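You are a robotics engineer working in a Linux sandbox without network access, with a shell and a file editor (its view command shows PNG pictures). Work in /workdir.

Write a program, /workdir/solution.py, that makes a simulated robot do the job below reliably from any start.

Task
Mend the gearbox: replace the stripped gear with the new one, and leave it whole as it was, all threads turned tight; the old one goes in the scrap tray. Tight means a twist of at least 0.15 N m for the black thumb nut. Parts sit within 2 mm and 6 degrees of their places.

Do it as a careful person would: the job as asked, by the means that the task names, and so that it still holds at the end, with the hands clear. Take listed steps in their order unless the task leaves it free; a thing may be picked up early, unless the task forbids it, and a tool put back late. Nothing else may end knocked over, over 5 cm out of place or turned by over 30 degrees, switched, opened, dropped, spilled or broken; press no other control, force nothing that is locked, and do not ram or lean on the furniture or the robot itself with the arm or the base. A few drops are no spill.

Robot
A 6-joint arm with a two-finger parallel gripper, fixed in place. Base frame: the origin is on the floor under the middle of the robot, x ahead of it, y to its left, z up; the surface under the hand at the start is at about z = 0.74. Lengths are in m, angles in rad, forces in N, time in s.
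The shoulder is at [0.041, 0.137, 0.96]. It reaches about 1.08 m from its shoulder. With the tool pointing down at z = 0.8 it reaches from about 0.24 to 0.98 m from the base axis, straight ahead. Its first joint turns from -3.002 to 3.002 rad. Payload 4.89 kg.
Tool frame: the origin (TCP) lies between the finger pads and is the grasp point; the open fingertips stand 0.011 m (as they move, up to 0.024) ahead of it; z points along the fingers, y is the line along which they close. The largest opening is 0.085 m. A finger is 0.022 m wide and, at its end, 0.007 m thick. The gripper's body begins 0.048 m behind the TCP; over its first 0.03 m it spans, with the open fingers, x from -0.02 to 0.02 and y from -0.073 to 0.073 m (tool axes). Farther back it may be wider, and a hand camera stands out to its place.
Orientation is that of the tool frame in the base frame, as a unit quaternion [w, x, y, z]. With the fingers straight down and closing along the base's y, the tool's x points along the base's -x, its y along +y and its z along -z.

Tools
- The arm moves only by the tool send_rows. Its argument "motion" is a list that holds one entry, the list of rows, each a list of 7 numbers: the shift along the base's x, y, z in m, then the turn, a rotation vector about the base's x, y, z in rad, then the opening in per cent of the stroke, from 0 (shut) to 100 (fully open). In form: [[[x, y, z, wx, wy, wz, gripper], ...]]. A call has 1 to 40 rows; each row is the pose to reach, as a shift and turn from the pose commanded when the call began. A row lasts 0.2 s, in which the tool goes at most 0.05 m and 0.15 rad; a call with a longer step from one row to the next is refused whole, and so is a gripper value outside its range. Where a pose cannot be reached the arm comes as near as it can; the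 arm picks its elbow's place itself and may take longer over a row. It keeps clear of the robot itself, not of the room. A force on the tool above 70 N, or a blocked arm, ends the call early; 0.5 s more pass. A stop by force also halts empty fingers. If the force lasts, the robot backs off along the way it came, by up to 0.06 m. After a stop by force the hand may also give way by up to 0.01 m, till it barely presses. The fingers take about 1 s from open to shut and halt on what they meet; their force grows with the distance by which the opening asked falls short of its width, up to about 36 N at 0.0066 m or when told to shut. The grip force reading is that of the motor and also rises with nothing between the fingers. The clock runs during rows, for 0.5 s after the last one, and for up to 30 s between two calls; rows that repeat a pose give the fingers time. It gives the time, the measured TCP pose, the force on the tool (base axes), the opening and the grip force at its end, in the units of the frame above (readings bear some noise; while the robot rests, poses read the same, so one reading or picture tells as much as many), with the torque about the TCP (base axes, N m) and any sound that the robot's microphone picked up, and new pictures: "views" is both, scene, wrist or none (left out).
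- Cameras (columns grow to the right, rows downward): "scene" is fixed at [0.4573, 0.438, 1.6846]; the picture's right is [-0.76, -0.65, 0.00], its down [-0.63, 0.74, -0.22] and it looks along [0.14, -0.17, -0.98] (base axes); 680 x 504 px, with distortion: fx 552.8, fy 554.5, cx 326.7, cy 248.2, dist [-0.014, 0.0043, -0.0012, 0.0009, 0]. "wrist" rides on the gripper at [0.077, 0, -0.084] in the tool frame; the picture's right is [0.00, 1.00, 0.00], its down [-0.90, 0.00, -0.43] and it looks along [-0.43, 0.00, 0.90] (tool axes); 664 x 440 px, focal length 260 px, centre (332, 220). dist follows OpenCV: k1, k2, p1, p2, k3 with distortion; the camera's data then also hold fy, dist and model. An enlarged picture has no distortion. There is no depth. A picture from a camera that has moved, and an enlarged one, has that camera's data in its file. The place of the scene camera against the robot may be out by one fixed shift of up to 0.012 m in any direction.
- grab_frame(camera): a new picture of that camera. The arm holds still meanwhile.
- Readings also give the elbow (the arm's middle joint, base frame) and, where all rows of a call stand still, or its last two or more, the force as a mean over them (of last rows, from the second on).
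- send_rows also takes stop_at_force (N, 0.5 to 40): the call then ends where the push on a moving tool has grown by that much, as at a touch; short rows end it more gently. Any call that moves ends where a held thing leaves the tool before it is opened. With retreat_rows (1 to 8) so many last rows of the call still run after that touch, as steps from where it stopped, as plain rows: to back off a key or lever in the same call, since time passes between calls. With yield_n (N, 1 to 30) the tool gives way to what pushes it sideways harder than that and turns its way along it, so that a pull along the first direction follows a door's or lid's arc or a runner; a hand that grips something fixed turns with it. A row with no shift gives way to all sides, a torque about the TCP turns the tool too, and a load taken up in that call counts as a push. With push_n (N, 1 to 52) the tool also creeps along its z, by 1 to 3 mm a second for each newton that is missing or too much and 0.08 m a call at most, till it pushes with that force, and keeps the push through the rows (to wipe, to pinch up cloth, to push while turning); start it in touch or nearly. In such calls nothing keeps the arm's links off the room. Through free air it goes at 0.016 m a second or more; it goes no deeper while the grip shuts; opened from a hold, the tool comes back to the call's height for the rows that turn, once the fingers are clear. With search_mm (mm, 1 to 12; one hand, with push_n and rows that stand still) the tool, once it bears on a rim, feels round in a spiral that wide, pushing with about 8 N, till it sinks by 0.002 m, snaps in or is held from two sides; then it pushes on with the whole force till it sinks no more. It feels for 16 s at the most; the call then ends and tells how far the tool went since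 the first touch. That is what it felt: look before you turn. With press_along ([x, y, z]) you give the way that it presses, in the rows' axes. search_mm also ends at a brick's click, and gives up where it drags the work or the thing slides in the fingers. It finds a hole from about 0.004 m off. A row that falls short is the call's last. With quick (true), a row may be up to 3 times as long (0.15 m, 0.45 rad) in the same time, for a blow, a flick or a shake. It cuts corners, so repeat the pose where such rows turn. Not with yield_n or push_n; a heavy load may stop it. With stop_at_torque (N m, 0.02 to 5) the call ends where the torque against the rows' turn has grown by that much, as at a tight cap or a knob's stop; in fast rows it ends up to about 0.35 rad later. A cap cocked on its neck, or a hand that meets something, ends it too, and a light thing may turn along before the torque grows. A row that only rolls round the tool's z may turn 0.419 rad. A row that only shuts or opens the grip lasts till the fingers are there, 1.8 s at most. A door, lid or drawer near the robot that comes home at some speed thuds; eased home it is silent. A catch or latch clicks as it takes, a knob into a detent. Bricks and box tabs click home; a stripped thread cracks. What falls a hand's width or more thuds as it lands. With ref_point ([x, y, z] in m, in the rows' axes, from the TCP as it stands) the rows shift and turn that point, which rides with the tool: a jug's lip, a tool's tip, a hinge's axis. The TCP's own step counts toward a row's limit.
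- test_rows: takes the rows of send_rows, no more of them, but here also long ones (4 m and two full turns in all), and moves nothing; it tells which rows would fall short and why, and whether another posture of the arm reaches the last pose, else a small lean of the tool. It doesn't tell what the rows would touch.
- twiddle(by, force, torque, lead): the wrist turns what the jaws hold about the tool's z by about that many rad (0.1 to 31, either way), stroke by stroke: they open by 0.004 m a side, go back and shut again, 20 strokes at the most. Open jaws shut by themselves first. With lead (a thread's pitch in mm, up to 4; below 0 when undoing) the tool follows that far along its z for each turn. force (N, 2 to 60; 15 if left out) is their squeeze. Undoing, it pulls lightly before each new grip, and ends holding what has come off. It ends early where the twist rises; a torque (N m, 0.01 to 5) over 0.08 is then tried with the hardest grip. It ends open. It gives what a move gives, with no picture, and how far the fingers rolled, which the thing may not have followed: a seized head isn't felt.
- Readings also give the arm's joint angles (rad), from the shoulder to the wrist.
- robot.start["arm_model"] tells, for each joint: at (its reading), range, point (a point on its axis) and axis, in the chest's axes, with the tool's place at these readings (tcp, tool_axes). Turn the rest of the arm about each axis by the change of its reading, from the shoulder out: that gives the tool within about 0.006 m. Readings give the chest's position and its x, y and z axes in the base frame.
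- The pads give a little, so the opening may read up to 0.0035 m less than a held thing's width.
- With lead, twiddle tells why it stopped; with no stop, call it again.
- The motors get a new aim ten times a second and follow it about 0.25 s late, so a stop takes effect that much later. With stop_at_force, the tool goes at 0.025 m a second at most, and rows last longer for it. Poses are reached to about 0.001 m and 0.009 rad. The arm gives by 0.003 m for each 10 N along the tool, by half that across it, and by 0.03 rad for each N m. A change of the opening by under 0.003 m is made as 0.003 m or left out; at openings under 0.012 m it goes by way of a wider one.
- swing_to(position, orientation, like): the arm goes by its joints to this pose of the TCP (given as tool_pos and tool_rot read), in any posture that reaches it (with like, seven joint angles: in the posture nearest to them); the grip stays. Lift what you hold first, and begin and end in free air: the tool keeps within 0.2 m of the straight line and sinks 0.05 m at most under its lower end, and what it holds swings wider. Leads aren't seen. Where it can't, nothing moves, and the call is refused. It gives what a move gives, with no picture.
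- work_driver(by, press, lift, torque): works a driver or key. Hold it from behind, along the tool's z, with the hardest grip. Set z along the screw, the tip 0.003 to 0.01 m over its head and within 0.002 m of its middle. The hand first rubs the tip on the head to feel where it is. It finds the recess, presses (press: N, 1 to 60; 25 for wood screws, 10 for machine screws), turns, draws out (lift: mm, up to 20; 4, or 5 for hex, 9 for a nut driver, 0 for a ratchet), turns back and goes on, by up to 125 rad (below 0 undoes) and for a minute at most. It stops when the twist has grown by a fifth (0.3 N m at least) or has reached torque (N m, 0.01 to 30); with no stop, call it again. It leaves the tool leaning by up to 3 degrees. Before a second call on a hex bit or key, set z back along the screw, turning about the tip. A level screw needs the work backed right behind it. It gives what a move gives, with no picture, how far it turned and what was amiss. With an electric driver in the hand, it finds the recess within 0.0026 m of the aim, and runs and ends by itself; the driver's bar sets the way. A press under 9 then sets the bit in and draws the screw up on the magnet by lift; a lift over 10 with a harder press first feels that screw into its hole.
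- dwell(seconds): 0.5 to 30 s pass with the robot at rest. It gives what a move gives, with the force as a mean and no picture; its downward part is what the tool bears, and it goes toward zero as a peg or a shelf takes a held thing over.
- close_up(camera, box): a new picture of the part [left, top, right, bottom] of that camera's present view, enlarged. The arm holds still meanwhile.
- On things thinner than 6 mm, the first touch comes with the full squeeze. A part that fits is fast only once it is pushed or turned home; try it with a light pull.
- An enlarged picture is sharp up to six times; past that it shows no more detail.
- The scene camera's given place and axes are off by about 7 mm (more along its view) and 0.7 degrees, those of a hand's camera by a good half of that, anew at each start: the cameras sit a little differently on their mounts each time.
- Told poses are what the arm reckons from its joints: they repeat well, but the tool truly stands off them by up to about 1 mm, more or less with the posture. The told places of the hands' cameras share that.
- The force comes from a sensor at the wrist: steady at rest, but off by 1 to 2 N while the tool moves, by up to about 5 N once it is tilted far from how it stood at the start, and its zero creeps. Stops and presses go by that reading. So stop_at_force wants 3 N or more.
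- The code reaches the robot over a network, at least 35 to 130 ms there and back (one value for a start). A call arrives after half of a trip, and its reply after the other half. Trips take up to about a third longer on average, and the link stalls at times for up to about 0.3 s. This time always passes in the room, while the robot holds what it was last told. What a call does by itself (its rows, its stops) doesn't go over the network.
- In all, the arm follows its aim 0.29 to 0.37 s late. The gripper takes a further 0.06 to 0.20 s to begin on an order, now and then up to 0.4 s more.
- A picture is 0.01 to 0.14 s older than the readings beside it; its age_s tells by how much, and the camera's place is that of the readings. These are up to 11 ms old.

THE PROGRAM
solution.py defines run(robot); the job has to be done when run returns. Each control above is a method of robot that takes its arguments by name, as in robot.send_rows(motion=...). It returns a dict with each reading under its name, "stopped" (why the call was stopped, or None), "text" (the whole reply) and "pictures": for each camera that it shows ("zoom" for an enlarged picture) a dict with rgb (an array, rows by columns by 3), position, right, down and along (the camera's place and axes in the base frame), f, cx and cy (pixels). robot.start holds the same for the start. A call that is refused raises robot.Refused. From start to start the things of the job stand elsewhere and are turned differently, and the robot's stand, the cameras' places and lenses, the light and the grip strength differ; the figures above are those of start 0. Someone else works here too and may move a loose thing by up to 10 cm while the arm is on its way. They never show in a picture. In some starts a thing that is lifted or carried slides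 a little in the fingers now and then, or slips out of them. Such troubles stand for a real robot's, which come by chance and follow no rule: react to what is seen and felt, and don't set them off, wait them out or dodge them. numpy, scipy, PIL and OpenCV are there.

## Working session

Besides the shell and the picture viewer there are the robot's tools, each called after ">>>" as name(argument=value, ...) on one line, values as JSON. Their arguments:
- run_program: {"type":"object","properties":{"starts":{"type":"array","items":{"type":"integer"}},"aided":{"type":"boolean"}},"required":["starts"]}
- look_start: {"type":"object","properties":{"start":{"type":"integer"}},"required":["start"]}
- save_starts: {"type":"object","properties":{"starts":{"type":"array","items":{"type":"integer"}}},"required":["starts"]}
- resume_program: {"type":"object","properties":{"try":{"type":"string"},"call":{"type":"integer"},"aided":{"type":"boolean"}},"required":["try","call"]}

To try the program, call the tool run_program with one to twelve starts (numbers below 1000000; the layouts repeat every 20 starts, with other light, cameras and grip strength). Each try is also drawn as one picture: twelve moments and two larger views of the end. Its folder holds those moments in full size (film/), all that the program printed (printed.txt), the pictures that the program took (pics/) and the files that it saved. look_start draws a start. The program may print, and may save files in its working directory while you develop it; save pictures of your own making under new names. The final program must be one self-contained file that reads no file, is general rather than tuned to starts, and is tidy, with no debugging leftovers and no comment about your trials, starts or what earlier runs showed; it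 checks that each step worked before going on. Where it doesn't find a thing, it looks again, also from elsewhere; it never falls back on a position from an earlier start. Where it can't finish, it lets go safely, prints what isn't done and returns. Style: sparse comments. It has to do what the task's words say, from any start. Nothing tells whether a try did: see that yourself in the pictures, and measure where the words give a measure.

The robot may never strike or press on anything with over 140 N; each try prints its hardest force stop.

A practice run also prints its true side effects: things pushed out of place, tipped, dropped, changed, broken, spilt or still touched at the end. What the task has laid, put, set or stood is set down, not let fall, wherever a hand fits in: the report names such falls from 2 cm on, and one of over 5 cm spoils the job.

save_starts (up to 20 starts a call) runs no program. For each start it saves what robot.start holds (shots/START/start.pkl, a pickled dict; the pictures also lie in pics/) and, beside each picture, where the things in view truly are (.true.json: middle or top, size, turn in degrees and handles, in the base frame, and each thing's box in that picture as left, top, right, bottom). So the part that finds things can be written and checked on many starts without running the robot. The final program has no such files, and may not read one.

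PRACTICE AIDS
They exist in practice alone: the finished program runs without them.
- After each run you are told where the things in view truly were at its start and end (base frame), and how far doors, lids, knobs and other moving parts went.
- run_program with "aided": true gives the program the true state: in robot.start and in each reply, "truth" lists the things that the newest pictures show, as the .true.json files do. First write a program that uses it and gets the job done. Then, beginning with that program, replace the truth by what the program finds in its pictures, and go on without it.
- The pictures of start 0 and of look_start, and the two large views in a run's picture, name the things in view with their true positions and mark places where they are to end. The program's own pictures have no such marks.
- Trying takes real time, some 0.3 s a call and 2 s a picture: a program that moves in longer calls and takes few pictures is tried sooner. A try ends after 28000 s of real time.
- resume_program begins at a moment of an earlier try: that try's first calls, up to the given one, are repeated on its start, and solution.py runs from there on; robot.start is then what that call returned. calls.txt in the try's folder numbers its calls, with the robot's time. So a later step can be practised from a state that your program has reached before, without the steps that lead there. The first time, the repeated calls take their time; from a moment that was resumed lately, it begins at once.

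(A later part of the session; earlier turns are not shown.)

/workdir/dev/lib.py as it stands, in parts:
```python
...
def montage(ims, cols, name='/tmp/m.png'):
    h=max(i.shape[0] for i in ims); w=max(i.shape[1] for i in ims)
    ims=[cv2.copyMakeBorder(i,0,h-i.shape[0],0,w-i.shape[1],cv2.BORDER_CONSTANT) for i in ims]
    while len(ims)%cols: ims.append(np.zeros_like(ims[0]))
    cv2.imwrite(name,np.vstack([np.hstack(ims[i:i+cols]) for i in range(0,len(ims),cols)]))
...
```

```bash
cd /workdir && ls && ls src dev runs && cat src/a_arm.py
```

```text
dev
pics
runs
shots
solution.py
src
start0
dev:
base.py
c1.py
e1.py
e2.py
e3.py
e4.py
e5.py
e6.py
e7.py
e8.py
lib.py
m.py
t1.py

runs:
002_start0
003_start0
004_start0
005_start0
006_start0
007_start0
008_start0
009_start0
010_start0
010_start20
011_start1
011_start10
011_start15
011_start3
011_start8
011_start9
012_start1
012_start10
012_start15
012_start3
012_start8
012_start9

src:
a_arm.py
b_see.py
"""Replaces the stripped gear of the gearbox and puts the gearbox together again."""
from dataclasses import dataclass, field

import cv2
import numpy as np
from scipy import ndimage
from scipy.optimize import least_squares
from scipy.spatial.transform import Rotation

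UP = np.array([0.0, 0.0, 1.0])
TOOL_DOWN = np.diag([-1.0, 1.0, -1.0])
STROKE = 0.085
WRIST_RANGE = 2.8


class Failed(Exception):
    """A step did not work out."""


class Slipped(Failed):
    """The held part has left the fingers."""


def turn(vector):
    return Rotation.from_rotvec(vector).as_matrix()


def spin(angle):
    return turn(UP * angle)


def wrap(angle, period=2 * np.pi):
    return (angle + period / 2) % period - period / 2


def heading(vector):
    return np.arctan2(vector[1], vector[0])


def level(point, z):
    return np.array([point[0], point[1], z])


def gap(a, b):
    return float(np.hypot(a[0] - b[0], a[1] - b[1]))


def tip_reach(width):
    """How far the fingertips stand ahead of the TCP at this opening."""
    return float(np.interp(width, [0, 0.024, 0.04, 0.055, 0.07, 0.085],
                           [0.024, 0.0238, 0.0223, 0.02, 0.0161, 0.0108]))


@dataclass
class Pose:
    pos: np.ndarray
    rot: np.ndarray

    @classmethod
    def flat(cls, pos, yaw=0.0):
        return cls(np.array(pos, float), spin(yaw))

    @classmethod
    def down(cls, pos, yaw):
        """The tool pointing down, its x axis (the camera's side) heading along yaw."""
        return cls(np.array(pos, float), spin(yaw + np.pi) @ TOOL_DOWN)

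    @property
    def yaw(self):
        return heading(self.rot[:, 0])

    @property
    def tilt(self):
        return float(np.arccos(np.clip(self.rot[2, 2], -1, 1)))

    def __call__(self, points):
        return np.asarray(points, float) @ self.rot.T + self.pos

    def __mul__(self, other):
        return Pose(self(other.pos), self.rot @ other.rot)

    def inverse(self):
        return Pose(-self.pos @ self.rot, self.rot.T)

    def at(self, z):
        return Pose(level(self.pos, z), self.rot)

    def nudged(self, step):
        """Shifted by step[:3] and turned about its origin by step[3:], in the parent's axes."""
        return Pose(self.pos + step[:3], turn(step[3:]) @ self.rot)


class Arm:
    """Moves the tool to absolute poses and keeps track of the pose last commanded."""

    def __init__(self, robot):
        self.robot = robot
        self.reply = robot.start
        self.aim = self.pose
        self.opening = min(self.width, STROKE)
        self.loaded = False

    @property
    def pose(self):
        w, x, y, z = self.reply['tool_rot']
        return Pose(np.array(self.reply['tool_pos']), Rotation.from_quat([x, y, z, w]).as_matrix())

    @property
    def width(self):
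        return self.reply['grip_width']

    @property
    def wrist(self):
        return self.reply['joint angles'][-1]

    @property
    def force(self):
        return np.array(self.reply.get('mean force') or self.reply['contact_force'])

    @property
    def twist(self):
        return self.reply['wrist_torque'][2]

    def wrist_for(self, pose):
        """The wrist angle that the arm would take at this pose."""
        swing = wrap(heading(pose.pos) - heading(self.aim.pos))
        return wrap(self.wrist + swing - (pose.yaw - self.aim.yaw))

    def send(self, rows, **options):
        """Runs rows of (shift, turn, opening) and tells whether they were stopped early."""
        motion = [[float(v) for v in (*shift, *rotation, min(100, 100 * width / STROKE))]
                  for shift, rotation, width in rows]
        self.reply = self.robot.send_rows(motion=[motion], **options)
        shift, rotation, self.opening = rows[-1]
        stopped = bool(self.reply['stopped'])
        if stopped or 'push_n' in options:
            self.aim = self.pose
        else:
            self.aim = self.aim.nudged(np.r_[shift, rotation])
        if self.loaded and self.width < 0.012:
            self.loaded = False
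            raise Slipped('the part slipped out of the fingers')
        return stopped

    def go(self, pose, width=None, step=0.04, wrist=None, rest=0, **options):
        """A straight move, turning whichever way round the wrist allows."""
        width = self.opening if width is None else width
        quick = not self.loaded and not options and step >= 0.04
        shift = pose.pos - self.aim.pos
        swing = wrap(heading(pose.pos) - heading(self.aim.pos))
        roll = self.wrist + swing - (self.wrist_for(pose) if wrist is None else wrist)
        rotation = Rotation.from_matrix(pose.rot @ self.aim.rot.T).as_rotvec()
        if abs(roll - rotation[2]) > np.pi:
            rotation *= 1 - 2 * np.pi / np.linalg.norm(rotation)
        angle = np.linalg.norm(rotation)
        count = int(max(1, np.ceil(np.linalg.norm(shift) / step), np.ceil(angle / (0.4 if quick else 0.145))))
        if quick and angle > 0.145 * count:
            options = {'quick': True}
        if count + rest > 40:
            middle = self.aim.nudged(np.r_[shift, rotation] / 2)
            return self.go(middle, width, step, **options) or self.go(pose, width, step, wrist, rest, **options)
        shares = [min(1, (k + 1) / count) for k in range(count + rest)]
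        stopped = self.send([(shift * s, rotation * s, width) for s in shares], **options)
        if not stopped and np.linalg.norm(self.force) < 4:
            slack = Rotation.from_matrix(self.pose.rot @ self.aim.rot.T).as_rotvec()
            self.aim = self.aim.nudged(0.25 * np.r_[self.pose.pos - self.aim.pos, slack])
        return stopped

    def fingers(self, width):
        if width > 0:
            self.loaded = False
        self.send([(np.zeros(3), np.zeros(3), width)])
```

```bash
cd /workdir && cat src/b_see.py && cat dev/lib.py && cat dev/t1.py && cat dev/c1.py
```

```text
# ---------------------------------------------------------------- seeing

def greenness(rgb):
    return (2 * rgb[..., 1] - rgb[..., 0] - rgb[..., 2]) / (rgb.sum(-1) + 12)


# Edge channels, scaled so that a clear edge is a step of about 1. Single ones fall outwards.
CHANNELS = {
    'colour': lambda rgb: rgb / 90,
    'bright': lambda rgb: rgb.mean(-1, keepdims=True) / 60,
    'dark': lambda rgb: -rgb.mean(-1, keepdims=True) / 45,
    'off mat': lambda rgb: -greenness(rgb)[..., None] / 0.22,
}


class Picture:
    def __init__(self, data, correction=None, hidden=None):
        self.rgb = cv2.GaussianBlur(data['rgb'].astype(np.float32), (0, 0), 0.6)
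        axes = np.c_[data['right'], data['down'], data['along']]
        self.told = Pose(np.array(data['position']), Rotation.from_matrix(axes).as_matrix())
        self.camera = self.told * correction if correction else self.told
        self.f = data['f']
        self.centre = np.array([data['cx'], data['cy']]) - 0.5
        for corners in hidden or []:
            hull = cv2.convexHull(np.round(self.project(corners)).astype(np.int32))
            self.rgb[cv2.fillConvexPoly(np.zeros(self.rgb.shape[:2], np.uint8), hull, 1) > 0] = np.nan

    def rays(self, points):
        local = (points - self.camera.pos) @ self.camera.rot
        return local / np.maximum(local[..., 2:], 1e-3)

    def project(self, points):
        return self.rays(points)[..., :2] * self.f + self.centre

    def sample(self, points):
        """The colours at these points in space; NaN where they can't be seen."""
        pixels = np.clip(self.project(points), -9, 9999).astype(np.float32)
        return cv2.remap(self.rgb, pixels.reshape(-1, points.shape[-2], 2), None, cv2.INTER_LINEAR,
                         borderValue=(np.nan,) * 3).reshape(points.shape)


@dataclass
class Outline:
    """Points on a level edge of a thing, with their outward normals, in the thing's own frame."""
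    points: np.ndarray
    normals: np.ndarray
    channel: str
    facing: int = 0

    def visible(self, pose, picture):
        if not self.facing:
            return self
        eye = pose.inverse()(picture.camera.pos) - self.points
        keep = self.facing * (eye * self.normals).sum(1) > -0.004
        return Outline(self.points[keep], self.normals[keep], self.channel)


def polygon(corners, z, channel, spacing, facing=0, margin=0.0):
    """Corners run counterclockwise round what is inside."""
    points, normals = [], []
    for a, b in zip(corners, np.roll(corners, -1, 0)):
        length = gap(a, b)
        along = (b - a) / length
        count = max(1, round((length - 2 * margin) / spacing))
        for k in range(count):
            points.append(level(a + along * (margin + (k + 0.5) / count * (length - 2 * margin)), z))
            normals.append([along[1], -along[0], 0])
    return Outline(np.array(points), np.array(normals), channel, facing)


def rectangle(length, width):
    return np.array([[1, 1], [-1, 1], [-1, -1], [1, -1]]) * [length / 2, width / 2]


def ring(radius, count=32, at=0.0):
    angles = np.arange(count) * 2 * np.pi / count
    return np.c_[at + radius * np.cos(angles), radius * np.sin(angles)]


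def cogs(count, profile):
    """A toothed wheel with a tooth on its x axis; profile lists (radius, half thickness) from root to tip."""
    tooth = [(r, -t) for r, t in profile] + list(profile[::-1])
    tooth = np.array([[np.sqrt(r * r - t * t), t, 0] for r, t in tooth])
    return np.vstack([tooth @ spin(2 * np.pi * k / count).T for k in range(count)])[:, :2]


def strength(change):
    return change[..., 0] if change.shape[-1] == 1 else np.linalg.norm(change, axis=-1)


def best_pose(picture, outlines, poses, blur):
    """Of these poses, the one whose outlines lie on the clearest edges."""
    rots = np.array([p.rot.T for p in poses])
    places = np.array([p.pos for p in poses])[:, None]
    total = 0
    for outline in outlines:
        outline = outline.visible(poses[len(poses) // 2], picture)
        if len(outline.points):
            inner, outer = (CHANNELS[outline.channel](picture.sample(
                (outline.points + side * blur * outline.normals) @ rots + places)) for side in (-1, 1))
            total = total + np.nan_to_num(np.clip(strength(inner - outer), -0.6, 0.6)).sum(1)
    return poses[int(np.argmax(total))]


def around(pose, x=(0,), y=(0,), z=(0,), pitch=(0,), yaw=(0,)):
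    turns = [pose.rot @ turn([0, b, 0]) @ spin(c) for b in pitch for c in yaw]
    shifts = [pose([a, b, c]) for a in x for b in y for c in z]
    return [Pose(shift, rot) for rot in turns for shift in shifts]


def span(reach, step):
    count = round(reach / step)
    return np.arange(-count, count + 1) * step


@dataclass
class Edges:
    """The edges found in a picture near a thing's outlines."""
    picture: Picture
    points: np.ndarray
    normals: np.ndarray
    rays: np.ndarray
    sought: int

    @classmethod
    def find(cls, picture, outlines, pose, reach):
        pixel = np.linalg.norm(pose.pos - picture.camera.pos) / picture.f
        step = pixel / 2
        offsets = span(reach + 4 * pixel, step)
        found, sought = [], 0
        for outline in outlines:
            outline = outline.visible(pose, picture)
            if not len(outline.points):
                continue
            lines = pose(outline.points[:, None] + offsets[:, None] * outline.normals[:, None])
            values = CHANNELS[outline.channel](picture.sample(lines))
            slope = strength(-ndimage.gaussian_filter1d(values, 2, 1, order=1, truncate=3))[:, 6:-6] * 8
            seen = np.isfinite(slope).all(1)
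            sought += seen.sum()
            slope = np.nan_to_num(slope)
            peak = np.argmax(slope * (1 - 0.3 * (offsets[6:-6] / offsets[-7]) ** 2), 1)
            rows, inside = np.arange(len(peak)), np.clip(peak, 1, slope.shape[1] - 2)
            a, b, c = (slope[rows, inside + k] for k in (-1, 0, 1))
            offset = offsets[inside + 6] + step * np.clip((a - c) / np.minimum(2 * (a - 2 * b + c), -1e-6), -1, 1)
            good = seen & (peak == inside) & (b > 0.2)
            points, normals = outline.points[good], outline.normals[good]
            found.append((points, normals, picture.rays(pose(points + offset[good, None] * normals))))
        return cls(picture, *(np.vstack(part) for part in zip(*found)), sought)

    def misfit(self, pose, camera=None):
        """How far each edge lies outside the outline, in mm."""
        eye = pose.inverse() * (camera or self.picture.camera)
        rays = self.rays @ eye.rot.T
        hits = eye.pos + rays * ((self.points[:, 2] - eye.pos[2]) / rays[:, 2])[:, None]
        return 1e3 * ((hits - self.points) * self.normals).sum(1)

    def support(self, pose):
        return (np.abs(self.misfit(pose)) < 0.45).sum() / max(self.sought, 25)


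def softened(misfit, scale):
    return misfit / (1 + (misfit / scale) ** 2) ** 0.4


def fit(picture, outlines, pose, slack, reaches):
    """Refines a pose on the edges. slack: how far it may move along and turn about its own axes."""
    slack = np.array(slack, float)
    start, step = pose, np.zeros(6)

    def moved(step):
        return start * Pose(step[:3] * slack[:3], turn(step[3:] * slack[3:]))

    for reach in reaches:
        edges = Edges.find(picture, outlines, pose, reach)
        step = least_squares(lambda s: np.r_[softened(edges.misfit(moved(s)), 300 * reach), 0.4 * s], step).x
        pose = moved(step)
    return pose, edges.support(pose)
import pickle, glob, json, sys, os
for f in sorted(glob.glob('/workdir/src/[a-z]_*.py')):
    exec(compile(open(f).read(), f, 'exec'))
def overlay(pic, items, k=2):
    im = cv2.resize(np.nan_to_num(pic.rgb, nan=255)[..., ::-1].clip(0,255).astype(np.uint8), None, fx=k, fy=k, interpolation=cv2.INTER_CUBIC)
    for outs, pose in items:
        for o in outs:
            o = o.visible(pose, pic)
            for u, v in pic.project(pose(o.points)):
                if abs(u) < 1e4 and abs(v) < 1e4: cv2.circle(im, (int(((u + .5) * k - .5) * 8), int(((v + .5) * k - .5) * 8)), 8, (0, 255, 255), -1, cv2.LINE_AA, 3)
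    return im
def montage(ims, cols, name='/tmp/m.png'):
    h=max(i.shape[0] for i in ims); w=max(i.shape[1] for i in ims)
    ims=[cv2.copyMakeBorder(i,0,h-i.shape[0],0,w-i.shape[1],cv2.BORDER_CONSTANT) for i in ims]
    while len(ims)%cols: ims.append(np.zeros_like(ims[0]))
    cv2.imwrite(name,np.vstack([np.hstack(ims[i:i+cols]) for i in range(0,len(ims),cols)]))
np.set_printoptions(suppress=True, precision=2, linewidth=170)
exec(open('/workdir/dev/lib.py').read())
def model(g):
    zp, L, Wd, zb, wb, rh, u0, u1, u2 = g
    return [polygon(rectangle(L, Wd), zp, 'off mat', 0.003, -1, 0.002), polygon(rectangle(0.15, wb), zb, 'bright', 0.004, 0, 0.012)] + [polygon(ring(rh, 16, u), zb, 'dark', 1) for u in (u0, u1, u2)]
g0 = np.array([0.008, 0.21, 0.084, 0.078, 0.024, 0.003, -0.0265, 0.01, 0.0465])
cals = {}
for s in (1, 8, 9, 3, 15, 10):
    d = pickle.load(open(f'/workdir/runs/012_start{s}/data.pkl', 'rb')); T = {t['name']: t for t in d['truth']}
    F = Pose.flat(level(T['top bar']['centre'], 0.749), np.radians(T['top bar']['yaw']))
    M = model(g0); M[1] = Outline(M[1].points[np.abs(M[1].normals[:, 1]) > .5], M[1].normals[np.abs(M[1].normals[:, 1]) > .5], 'bright')
    pics = [Picture(d[f'cal{k}']) for k in range(4)]
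    E = []
    for p in pics:
        q = best_pose(p, M, around(F, span(0.012, 0.0015), span(0.012, 0.0015), span(0.012, 0.004)), 0.0015)
        q, sup = fit(p, M, q, [0.01, 0.01, 0.01, 0.01, 0.01, 0.02], [0.003, 0.002, 0.001])
        E.append([Edges.find(p, [m], q, 0.001) for m in M])
        print('   ', round(sup, 2), (q.pos - F.pos) * 1e3, end='')
    print()
    def res(x, free):
        C = Pose(x[:3] / 1e3, turn(x[3:6] / 1e3)); G = F * Pose.flat([x[6] / 1e3, x[7] / 1e3, 0], x[8] / 1e3)
        y = x[9:] * free
        out = []
        for es in E:
            cam = es[0].picture.told * C
            e = es[0]; out.append(e.misfit(G * Pose.flat([0, 0, y[0] / 1e3]), cam) - y[1] - y[2] * np.abs(e.normals[:, 0]))
            e = es[1]; out.append(e.misfit(G * Pose.flat([0, y[3] / 1e3, 0]), cam) - y[4])
            for j in range(3): out.append(es[2 + j].misfit(G * Pose.flat([y[6 + j] / 1e3, y[3] / 1e3, 0]), cam) - y[5])
        return np.r_[softened(np.concatenate(out), 0.3), x[9:] * 0.01]
    for free in (1, 0):
        r = least_squares(res, np.zeros(18), args=(free,))
        print(s, 'cam', r.x[:6], 'frame', r.x[6:9], 'geom', r.x[9:] * free, 'rms', np.sqrt(np.mean(r.fun ** 2)).round(3))
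    cals[s] = r.x
pickle.dump(cals, open('/tmp/cals.pkl', 'wb'))

import pickle
def run(robot):
    arm = Arm(robot)
    things = {t['name']: t for t in robot.start['truth']}
    bar = things['top bar']
    F = Pose.flat(level(bar['centre'], 0.749), np.radians(bar['yaw']))
    out = {'truth': robot.start['truth']}
    def shot(name, box=None):
        o = robot.close_up(camera='wrist', box=box) if box else robot.grab_frame(camera='wrist')
        out[name] = dict(o['pictures']['zoom' if box else 'wrist'], tool_pos=arm.reply['tool_pos'], tool_rot=arm.reply['tool_rot'])
        out['truth_' + name] = o.get('truth')
        print(name, np.round((arm.pose.pos - tgt.pos) * 1e3, 1), arm.wrist, arm.reply['stopped'])
    tgt = Pose.down(F([0, 0.04, 0.28]), F.yaw - np.pi / 2); arm.go(tgt, 0.085); shot('over')
    for k, (d, u, v) in enumerate([(-np.pi / 2, 0, 0.055), (0, -0.03, 0), (np.pi / 2, 0, -0.055), (np.pi, 0.03, 0)]):
        tgt = Pose.down(F([u, v, 0.131]), F.yaw + d)
        if abs(arm.wrist_for(tgt)) > WRIST_RANGE: tgt = Pose.down(F([u, v, 0.131]), F.yaw + d - 0.5)
        arm.go(tgt)
        shot(f'cal{k}', [116, 0, 548, 286] if k % 2 else [126, 0, 538, 273])
    g = things['new gear']
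    tgt = Pose.down(level(g['centre'], 0.88), F.yaw - np.pi / 2); arm.go(tgt)
    tgt = Pose.down(level(g['centre'], 0.83), F.yaw - np.pi / 2); arm.go(tgt); shot('new', [221, 130, 443, 277])
    pickle.dump(out, open('data.pkl', 'wb'))
```

```bash
cd /workdir && ls runs/012_start1 runs/012_start1/pics && cat runs/012_start1/printed.txt && cat shots/0/*.true.json | head -150; ls shots/0 shots/0/pics; cat dev/m.py
```

```text
runs/012_start1:
calls.txt
data.pkl
film
film.png
pics
printed.txt
solution.py

runs/012_start1/pics:
000_scene.json
000_scene.png
000_wrist.json
000_wrist.png
002_wrist.json
002_wrist.png
004_zoom.json
004_zoom.png
007_zoom.json
007_zoom.png
009_zoom.json
009_zoom.png
011_zoom.json
011_zoom.png
015_zoom.json
015_zoom.png
over [-0.1 -0.2  0.1] 0.401 None
cal0 [-0.2  0.  -0.3] 0.393 None
cal1 [-0.3 -0.3 -0.2] -1.108 None
cal2 [ 0.  -0.2  0.3] -2.681 None
cal3 [-0.3 -0.1  0. ] 1.965 None
new [0.3 0.  0. ] 0.073 None
shots/0:
pics
start.pkl

shots/0/pics:
000_scene.json
000_scene.png
000_scene.true.json
000_wrist.json
000_wrist.png
000_wrist.true.json
import sys, cv2, numpy as np
out, cols = sys.argv[1], int(sys.argv[2])
ims=[cv2.imread(f) for f in sys.argv[3:]]
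h=max(i.shape[0] for i in ims); w=max(i.shape[1] for i in ims)
ims=[cv2.copyMakeBorder(i,0,h-i.shape[0],0,w-i.shape[1],cv2.BORDER_CONSTANT) for i in ims]
while len(ims)%cols: ims.append(np.zeros_like(ims[0]))
cv2.imwrite(out,np.vstack([np.hstack(ims[i:i+cols]) for i in range(0,len(ims),cols)]))cat: 'shots/0/*.true.json': No such file or directory
```

View /workdir/start0/pics/000_scene.png

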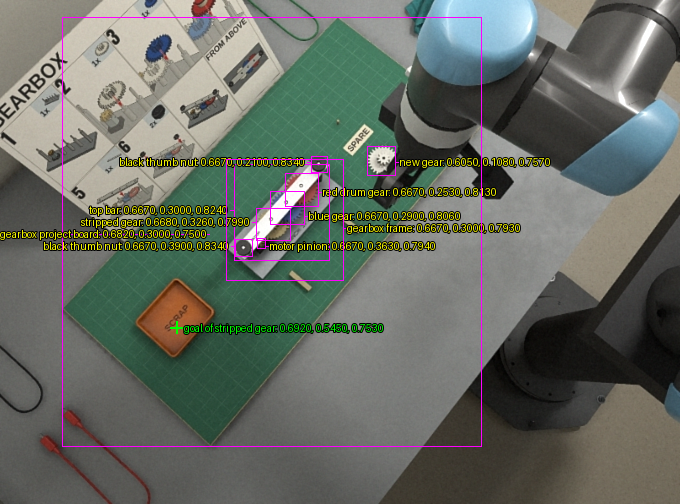

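```bash
cd /workdir && python3 dev/m.py /tmp/m.png 2 runs/012_start1/pics/00[2479]_*.png runs/012_start1/pics/01[15]_*.png; cat shots/0/pics/000_scene.true.json | python3 -c "
import json,sys
for t in json.load(sys.stdin): print(t)" 2>/dev/null || cat shots/0/pics/000_scene.true.json
```

```text
time_s
things
```

View /tmp/m.png

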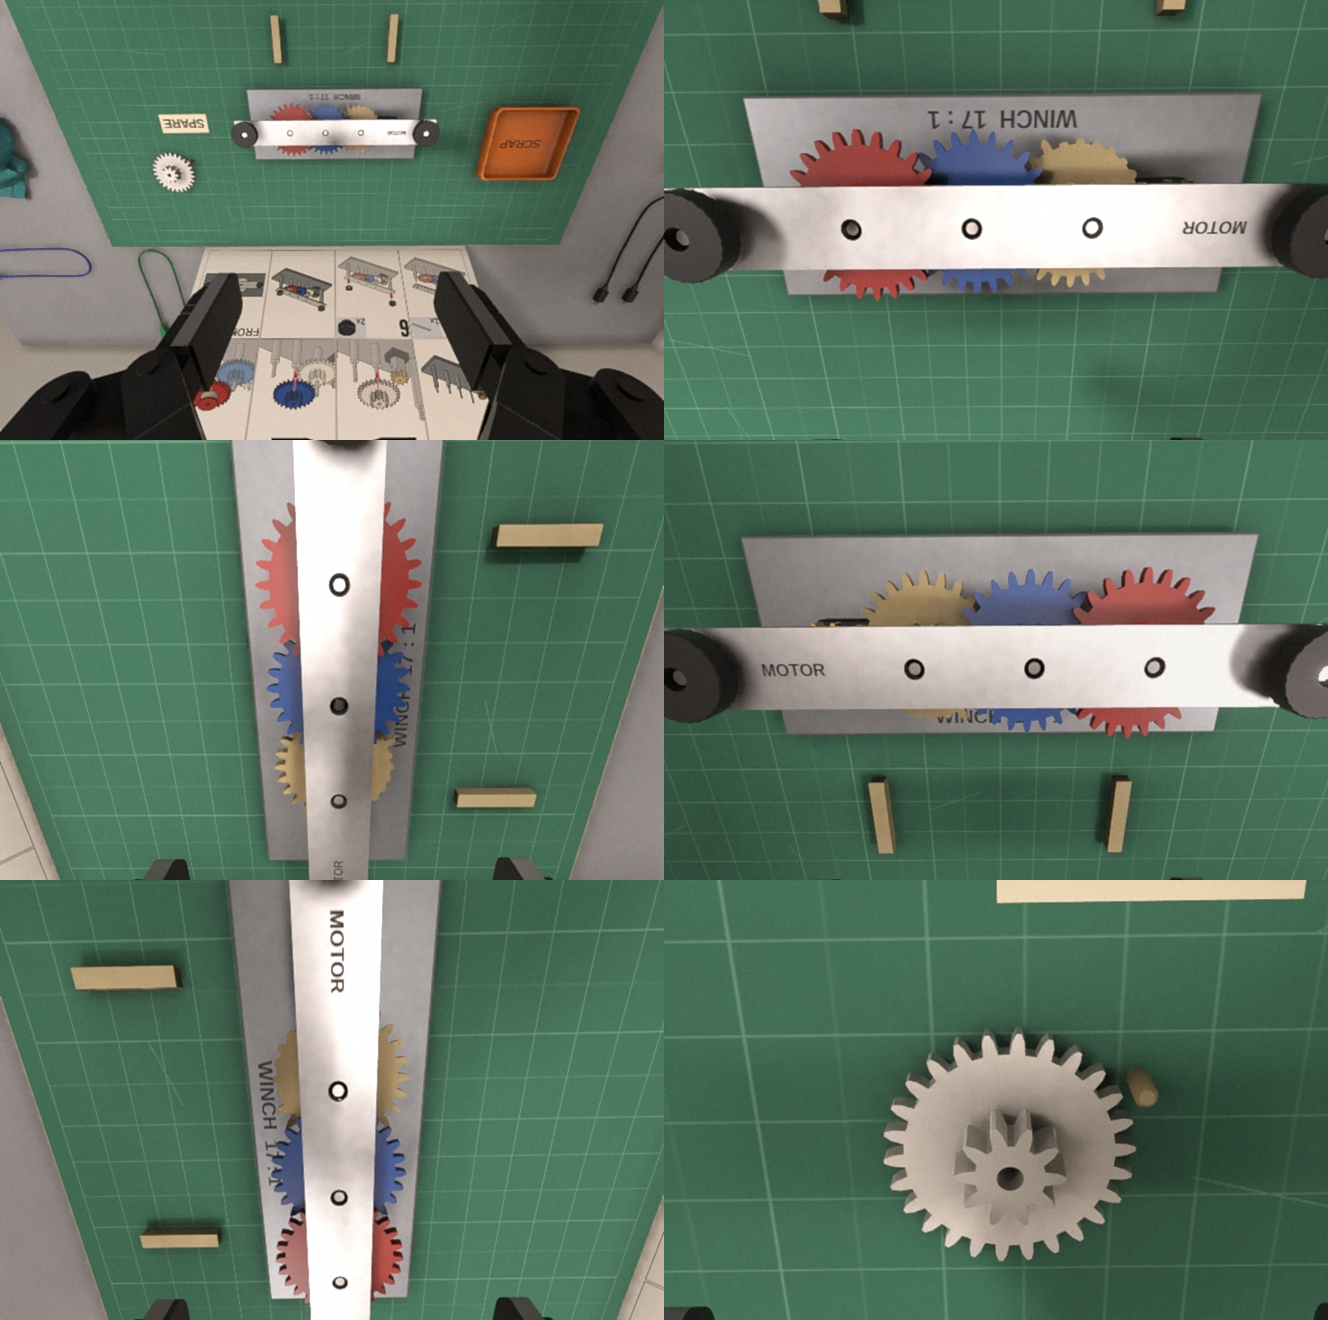

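```bash
cd /workdir && cat dev/base.py | head -70; cat dev/e4.py; cat dev/e5.py | head -60; ls runs/00[2-9]*/*.pkl | tr '\n' ' '
```

```text
import numpy as np, cv2
from scipy.spatial.transform import Rotation as Rot

def quat2R(q):
    return Rot.from_quat([q[1], q[2], q[3], q[0]]).as_matrix()

def Rz(a):
    return Rot.from_rotvec([0, 0, a]).as_matrix()

DOWN = np.diag([-1.0, 1.0, -1.0])

class Arm:
    def __init__(s, robot):
        s.r = robot
        s.last = robot.start
        s.p = np.array(s.last['tool_pos'], float)
        s.R = quat2R(s.last['tool_rot'])
        s.g = min(100., s.last['grip_width'] / 0.085 * 100)
    def note(s, o):
        s.last = o
        return o
    def pos(s): return np.array(s.last['tool_pos'])
    def sync(s):
        s.p = s.pos(); s.R = quat2R(s.last['tool_rot'])
    def go(s, p=None, R=None, g=None, step=0.04, astep=0.14, hold=0, **kw):
        p = s.p if p is None else np.array(p, float)
        R = s.R if R is None else R
        g = s.g if g is None else g
        d = p - s.p
        w = Rot.from_matrix(R @ s.R.T).as_rotvec()
        n = int(max(1, np.ceil(np.linalg.norm(d) / step), np.ceil(np.linalg.norm(w) / astep)))
        assert n + hold <= 40, n
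        rows = [[*(d * k / n), *(w * k / n), g] for k in list(range(1, n + 1)) + [n] * hold]
        o = s.note(s.r.send_rows(motion=[[[float(v) for v in r] for r in rows]], **kw))
        s.p, s.R, s.g = p, R, g
        if o['stopped']:
            s.sync()
        return o

def save(name, pic):
    import pickle
    cv2.imwrite(name + '.png', pic['rgb'][..., ::-1])
    pickle.dump(pic, open(name + '.pkl', 'wb'))
def T(o, name):
    return [t for t in o['truth'] if t['name'] == name]
def short(o):
    return ' | '.join(l for l in o['text'].split('\n') if not l.startswith(('chest','elbow','joint angles')))
tilt = lambda t: Rot.from_rotvec([0, t, 0]).as_matrix()
def zoom(a, name, P, k):
    p = a.pos(); R = quat2R(a.last['tool_rot'])
    d = R.T @ (np.array(P) - p) - [0.076, 0, -0.0847]
    al = np.array([-0.4297, 0, 0.9029]); dn = np.array([-0.9029, 0, -0.4297])
    u = 332 + 260.4 * d[1] / (d @ al); v = 220 + 260.4 * (d @ dn) / (d @ al)
    w, h = 332 / k, 220 / k
    u = np.clip(u, w, 664 - w); v = np.clip(v, h, 440 - h)
    z = a.r.close_up(camera='wrist', box=[int(u - w), int(v - h), int(u + w), int(v + h)])
    save(name, z['pictures']['zoom'])
    return z
def tr(o, *names):
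    return [(t['name'], t['centre'], t.get('yaw', t.get('now')), t.get('tilt')) for t in o.get('truth', []) if any(n in t['name'] for n in names) and 'centre' in t]
def sh(o):
    ex = [l for l in o['text'].split('\n') if not l.startswith(('t:','tool_','contact','mean f','wrist_t','grip_','joint','elbow','chest','stopped in row'))]
    return (o['t'], o['tool_pos'], o['contact_force'], o['wrist_torque'], o['grip_width'], bool(o['stopped']), ex)
def run(robot):
    a = Arm(robot)
    W = Rz(np.pi/2) @ DOWN   # tool x = -y = +u
    def err(o):
        return np.round((np.array(o['tool_pos']) - a.p) * 1e3, 1), np.round(Rot.from_matrix(quat2R(o['tool_rot']) @ a.R.T).as_rotvec() * 1e3, 0)
    for k, yaw in enumerate([0, 1.57, 2.8, -1.57, -2.4]):
        if k == 3: a.go([0.667, 0.29, 0.90], DOWN, g=100, astep=0.4, quick=True)
        o = a.go([0.667, 0.29, 0.90], Rz(yaw) @ DOWN, g=100, astep=0.14)
        print('cal', k, err(o))
        zoom(a, f'cal{k}', [0.667, 0.29, 0.827], 2.4)
    a.go([0.667, 0.3, 0.9], DOWN, g=50); a.go([0.667, 0.3, 0.9], W, g=50)
    o = a.go([0.667, 0.3, 0.86], W); print(err(o))
    o = a.go(hold=3); print('hold', err(o))
    for i in range(3):
        d = np.array(o['tool_pos']) - a.p; w = Rot.from_matrix(quat2R(o['tool_rot']) @ a.R.T).as_rotvec()
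        o = a.note(robot.send_rows(motion=[[[*map(float, -d), *map(float, -w), 50]]])); print('corr', err(o))
    o = a.go([0.667, 0.3, 0.841], W, step=0.01); print(err(o))
    o = a.go(g=0); print(short(o))
    zoom(a, 'bar_grip', [0.667, 0.3, 0.827], 1.5)
    o = a.go([0.667, 0.3, 0.87], step=0.005, stop_at_force=10); print(short(o))
    z = zoom(a, 'bar_up', [0.667, 0.3, 0.85], 1.0); print(tr(z, 'bar'))
    a.go([0.572, 0.3, 0.87]); a.go([0.572, 0.3, 0.79])
    o = a.go([0.572, 0.3, 0.775], step=0.002, stop_at_force=4); print(short(o))
    a.go(g=50); a.go([0.572, 0.3, 0.89])
    z = zoom(a, 'bar_put', [0.572, 0.3, 0.766], 1.0); print(tr(z, 'bar'))
    a.go([0.667, 0.3, 0.89], DOWN, g=100)
    z = zoom(a, 'open', [0.667, 0.3, 0.81], 1.8)
    a.go([0.61, 0.27, 0.85], tilt(-0.75) @ DOWN); zoom(a, 'openside', [0.667, 0.27, 0.81], 3.5)
    a.go([0.667, 0.2535, 0.89], W, g=50)
    z = zoom(a, 'red', [0.667, 0.2535, 0.815], 3.5)
def sh(o):
    return (o['t'], o['tool_pos'], o['contact_force'], o['grip_width'], o['grip_force'], o['stopped'], [l for l in o['text'].split('\n') if l.startswith(('sound','heard')) or 'sound' in l])
def run(robot):
    a = Arm(robot)
    W = Rz(np.pi/2) @ DOWN
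    X = 0.667
    def take(name, y, z, g, to, zt):
        a.go([X, y, 0.89], W, g=g)
        a.go([X, y, z], step=0.015)
        o = a.go(g=0); print(name, sh(o))
        z_ = zoom(a, name + '_grip', [X, y, z - 0.02], 2.4); print(tr(z_, name, 'pinion'))
        o = a.go([X, y, 0.875], step=0.008, stop_at_force=12); print(sh(o))
        z_ = zoom(a, name + '_up', [X, y, 0.855], 2.4); print(tr(z_, name, 'pinion'))
        a.go([*to, 0.875]); a.go([*to, zt + 0.01])
        o = a.go([*to, zt - 0.005], step=0.002, stop_at_force=4); print(sh(o))
        a.go(g=g); a.go([*to, 0.84])
        z_ = zoom(a, name + '_put', [*to, 0.76], 3.5); print(tr(z_, name))
        a.go([*to, 0.89])
    take('red', 0.2535, 0.8255, 82, (0.76, 0.22), 0.7695)
    take('blue', 0.29, 0.829, 45, (0.76, 0.31), 0.780)
    take('stripped', 0.3265, 0.822, 45, (0.692, 0.545), 0.784)
    a.go([0.667, 0.3, 0.89], g=100); zoom(a, 'bare1', [0.667, 0.3, 0.82], 1.8)
    a.go([0.667, 0.3, 0.89], DOWN, g=100); zoom(a, 'bare0', [0.667, 0.3, 0.81], 1.8)
    a.go([0.62, 0.33, 0.85], tilt(-0.75) @ DOWN); zoom(a, 'bareside', [0.667, 0.35, 0.81], 3)
    a.go([0.605, 0.108, 0.89], W, g=45)
    a.go([0.605, 0.108, 0.84]); zoom(a, 'new', [0.605, 0.108, 0.76], 4)
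runs/002_start0/a.pkl runs/002_start0/a_z0.pkl runs/002_start0/leaf.pkl runs/002_start0/leaf_z0.pkl runs/002_start0/side.pkl runs/002_start0/side_z0.pkl runs/002_start0/sp.pkl runs/002_start0/sp_z0.pkl runs/002_start0/up.pkl runs/003_start0/leaf.pkl runs/003_start0/nut.pkl runs/003_start0/pre.pkl runs/003_start0/tw0.pkl runs/003_start0/tw1.pkl runs/003_start0/tw2.pkl runs/004_start0/held0.pkl runs/004_start0/held1.pkl runs/004_start0/off0.pkl runs/004_start0/off1.pkl runs/004_start0/put0.pkl runs/004_start0/put1.pkl runs/005_start0/cal0.pkl runs/005_start0/cal1.pkl runs/005_start0/cal2.pkl runs/005_start0/cal3.pkl runs/005_start0/cal4.pkl runs/006_start0/bar_grip.pkl runs/006_start0/bar_put.pkl runs/006_start0/bar_up.pkl runs/006_start0/cal0.pkl runs/006_start0/cal1.pkl runs/006_start0/cal2.pkl runs/006_start0/cal3.pkl runs/006_start0/cal4.pkl runs/006_start0/open.pkl runs/006_start0/openside.pkl runs/006_start0/red.pkl runs/007_start0/bare0.pkl runs/007_start0/bare1.pkl runs/007_start0/bareside.pkl runs/007_start0/blue_grip.pkl runs/007_start0/blue_put.pkl runs/007_start0/blue_up.pkl runs/007_start0/new.pkl runs/007_start0/red_grip.pkl runs/007_start0/red_put.pkl runs/007_start0/red_up.pkl runs/007_start0/stripped_grip.pkl runs/007_start0/stripped_put.pkl runs/007_start0/stripped_up.pkl runs/008_start0/new_up.pkl runs/008_start0/searched.pkl runs/009_start0/barset.pkl 
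```

```bash
cd /workdir && cat > /tmp/v.py <<'E'
exec(open('/workdir/dev/lib.py').read())
ims=[]
for f in sys.argv[2:]:
    d=pickle.load(open(glob.glob(f'/workdir/runs/{f[:3]}_start0/{f[4:]}.pkl')[0],'rb'))
    if not ims: print(type(d), d.keys())
    p=d['pic'] if 'pic' in d else d
    ims.append(p['rgb'][...,::-1].copy())
montage(ims,int(sys.argv[1]))
E
python3 /tmp/v.py 2 007/red_up 007/blue_up 008/new_up 004/held* 006/bar_up 007/bare0 2>&1 | tail -3
```

```text
<class 'dict'> dict_keys(['position', 'right', 'down', 'along', 'f', 'cx', 'cy', 'age_s', 'rgb'])
```

```bash
cd /workdir && python3 /tmp/v.py 2 007/red_up 007/blue_up 008/new_up 004/held0 006/bar_up 007/bare1 007/red_put 007/blue_put >/dev/null; cat dev/e3.py | head -60; cat dev/e8.py
```

```text
import time
def run(robot):
    a = Arm(robot)
    t0 = time.time()
    for k, (y, py) in enumerate([(0.39, 0.44), (0.21, 0.16)]):
        a.go([a.p[0], a.p[1], 0.92], g=50)
        a.go([0.667, y, 0.92], DOWN, g=50)
        o = a.go([0.667, y, 0.853], step=0.01); print(short(o))
        for i in range(5):
            o = robot.twiddle(by=-31, force=30, lead=-1.0)
            print(time.time() - t0, short(o), tr(o, 'nut'))
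            a.note(o); a.sync()
            if o['grip_width'] < 0.028: break
        a.g = 0
        z = zoom(a, f'off{k}', a.p - [0, 0, 0.015], 3); print(tr(z, 'nut'))
        o = a.go(a.p + [0, 0, 0.03], step=0.005); print(short(o))
        a.go([0.55, py, 0.9], DOWN)
        z = zoom(a, f'held{k}', a.p - [0, 0, 0.015], 3); print(tr(z, 'nut'))
        a.go([0.55, py, 0.785])
        o = a.go([0.55, py, 0.77], step=0.002, stop_at_force=4); print(short(o))
        a.go(g=50, hold=2)
        a.go([0.55, py, 0.83])
        z = zoom(a, f'put{k}', [0.55, py, 0.76], 4); print(tr(z, 'nut'))
    a.go([0.55, 0.2, 0.92])
    print(time.time() - t0)
import time
def run(robot):
    print('wall', time.time())
    a = Arm(robot)
    Y = lambda d: Rz(d) @ DOWN
    X, y = 0.667, 0.39
    def rows(r, **kw):
        return a.note(robot.send_rows(motion=[[[float(v) for v in q] for q in r]], **kw))
    def nut(): return tr(robot.grab_frame(camera='wrist'), 'nut', 'frame')
    a.go([X, y, 0.9], Y(-2.4), g=45); a.go([X, y, 0.8535], step=0.01)
    o = a.go(hold=3); print('zero', o.get('mean force'), o['wrist_torque'])
    o = a.go(g=0); print(sh(o))
    for i in range(8):
        o = rows([[0, 0, 0, 0, 0, 0.1, 0]]); print('loosen', o['wrist_torque'][2], end='; ')
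    print()
    first = True
    for k in range(9):
        n = 11 if first else 13
        o = rows([[0, 0, 0.0009 * i / n, 0, 0, 0.43 * i, 0] for i in range(1, n + 1)], quick=True); print('turn', k, sh(o), o['joint angles'][6])
        first = False
        if k >= 4:
            o = rows([[0, 0, 0.001, 0, 0, 0, 0], [0, 0, 0.002, 0, 0, 0, 0], [0, 0, 0.003, 0, 0, 0, 0]] + [[0, 0, 0.003, 0, 0, 0, 0]] * 3); print('  pull', o['tool_pos'], o['mean force'], nut())
            off = o['mean force'][2] > -1.0
            if off: break
            rows([[0, 0, -0.003, 0, 0, 0, 0]])
        rows([[0, 0, 0, 0, 0, 0, 42]] + [[0, 0, 0, 0, 0, -0.43 * i, 42] for i in range(1, 14)] + [[0, 0, 0, 0, 0, -0.43 * 13, 42], [0, 0, 0, 0, 0, -0.43 * 13, 0]], quick=True)
    o = rows([[0, 0, 0.004 * i, 0, 0, 0, 0] for i in range(1, 5)]); print(sh(o), nut())
    o = rows([[0, 0, -0.002 * i, 0, 0, 0, 0] for i in range(1, 13)], stop_at_force=4); print('down', sh(o), nut())
    o = rows([[0, 0, 0, 0, 0, 0, 42]]); print(nut())
    o = rows([[0, 0, 0, 0, 0, 0, 0]]); print(sh(o))
    for k in range(9):
        o = rows([[0, 0, -0.0009 * i / 13 - (0.0005 if k == 0 else 0), 0, 0, -0.43 * i, 0] for i in range(1, 14)], quick=True, stop_at_torque=0.08); print('on', k, sh(o), o['joint angles'][6], nut()[:1])
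        back = (o['joint angles'][6] + 2.8)
        rows([[0, 0, 0, 0, 0, 0, 42]] + [[0, 0, 0, 0, 0, back * i / 13, 42] for i in range(1, 14)] + [[0, 0, 0, 0, 0, back, 42], [0, 0, 0, 0, 0, back, 0]], quick=True)
        if o['stopped']: break
    print(nut())
    for i in range(25):
        o = rows([[0, 0, 0, 0, 0, -0.12, 0]]); print('tight', o['wrist_torque'][2], sh(o)[-1], tr(o, 'frame') if i % 6 == 0 else '', end='; ')
    print(nut())
    print('wall', time.time())
```

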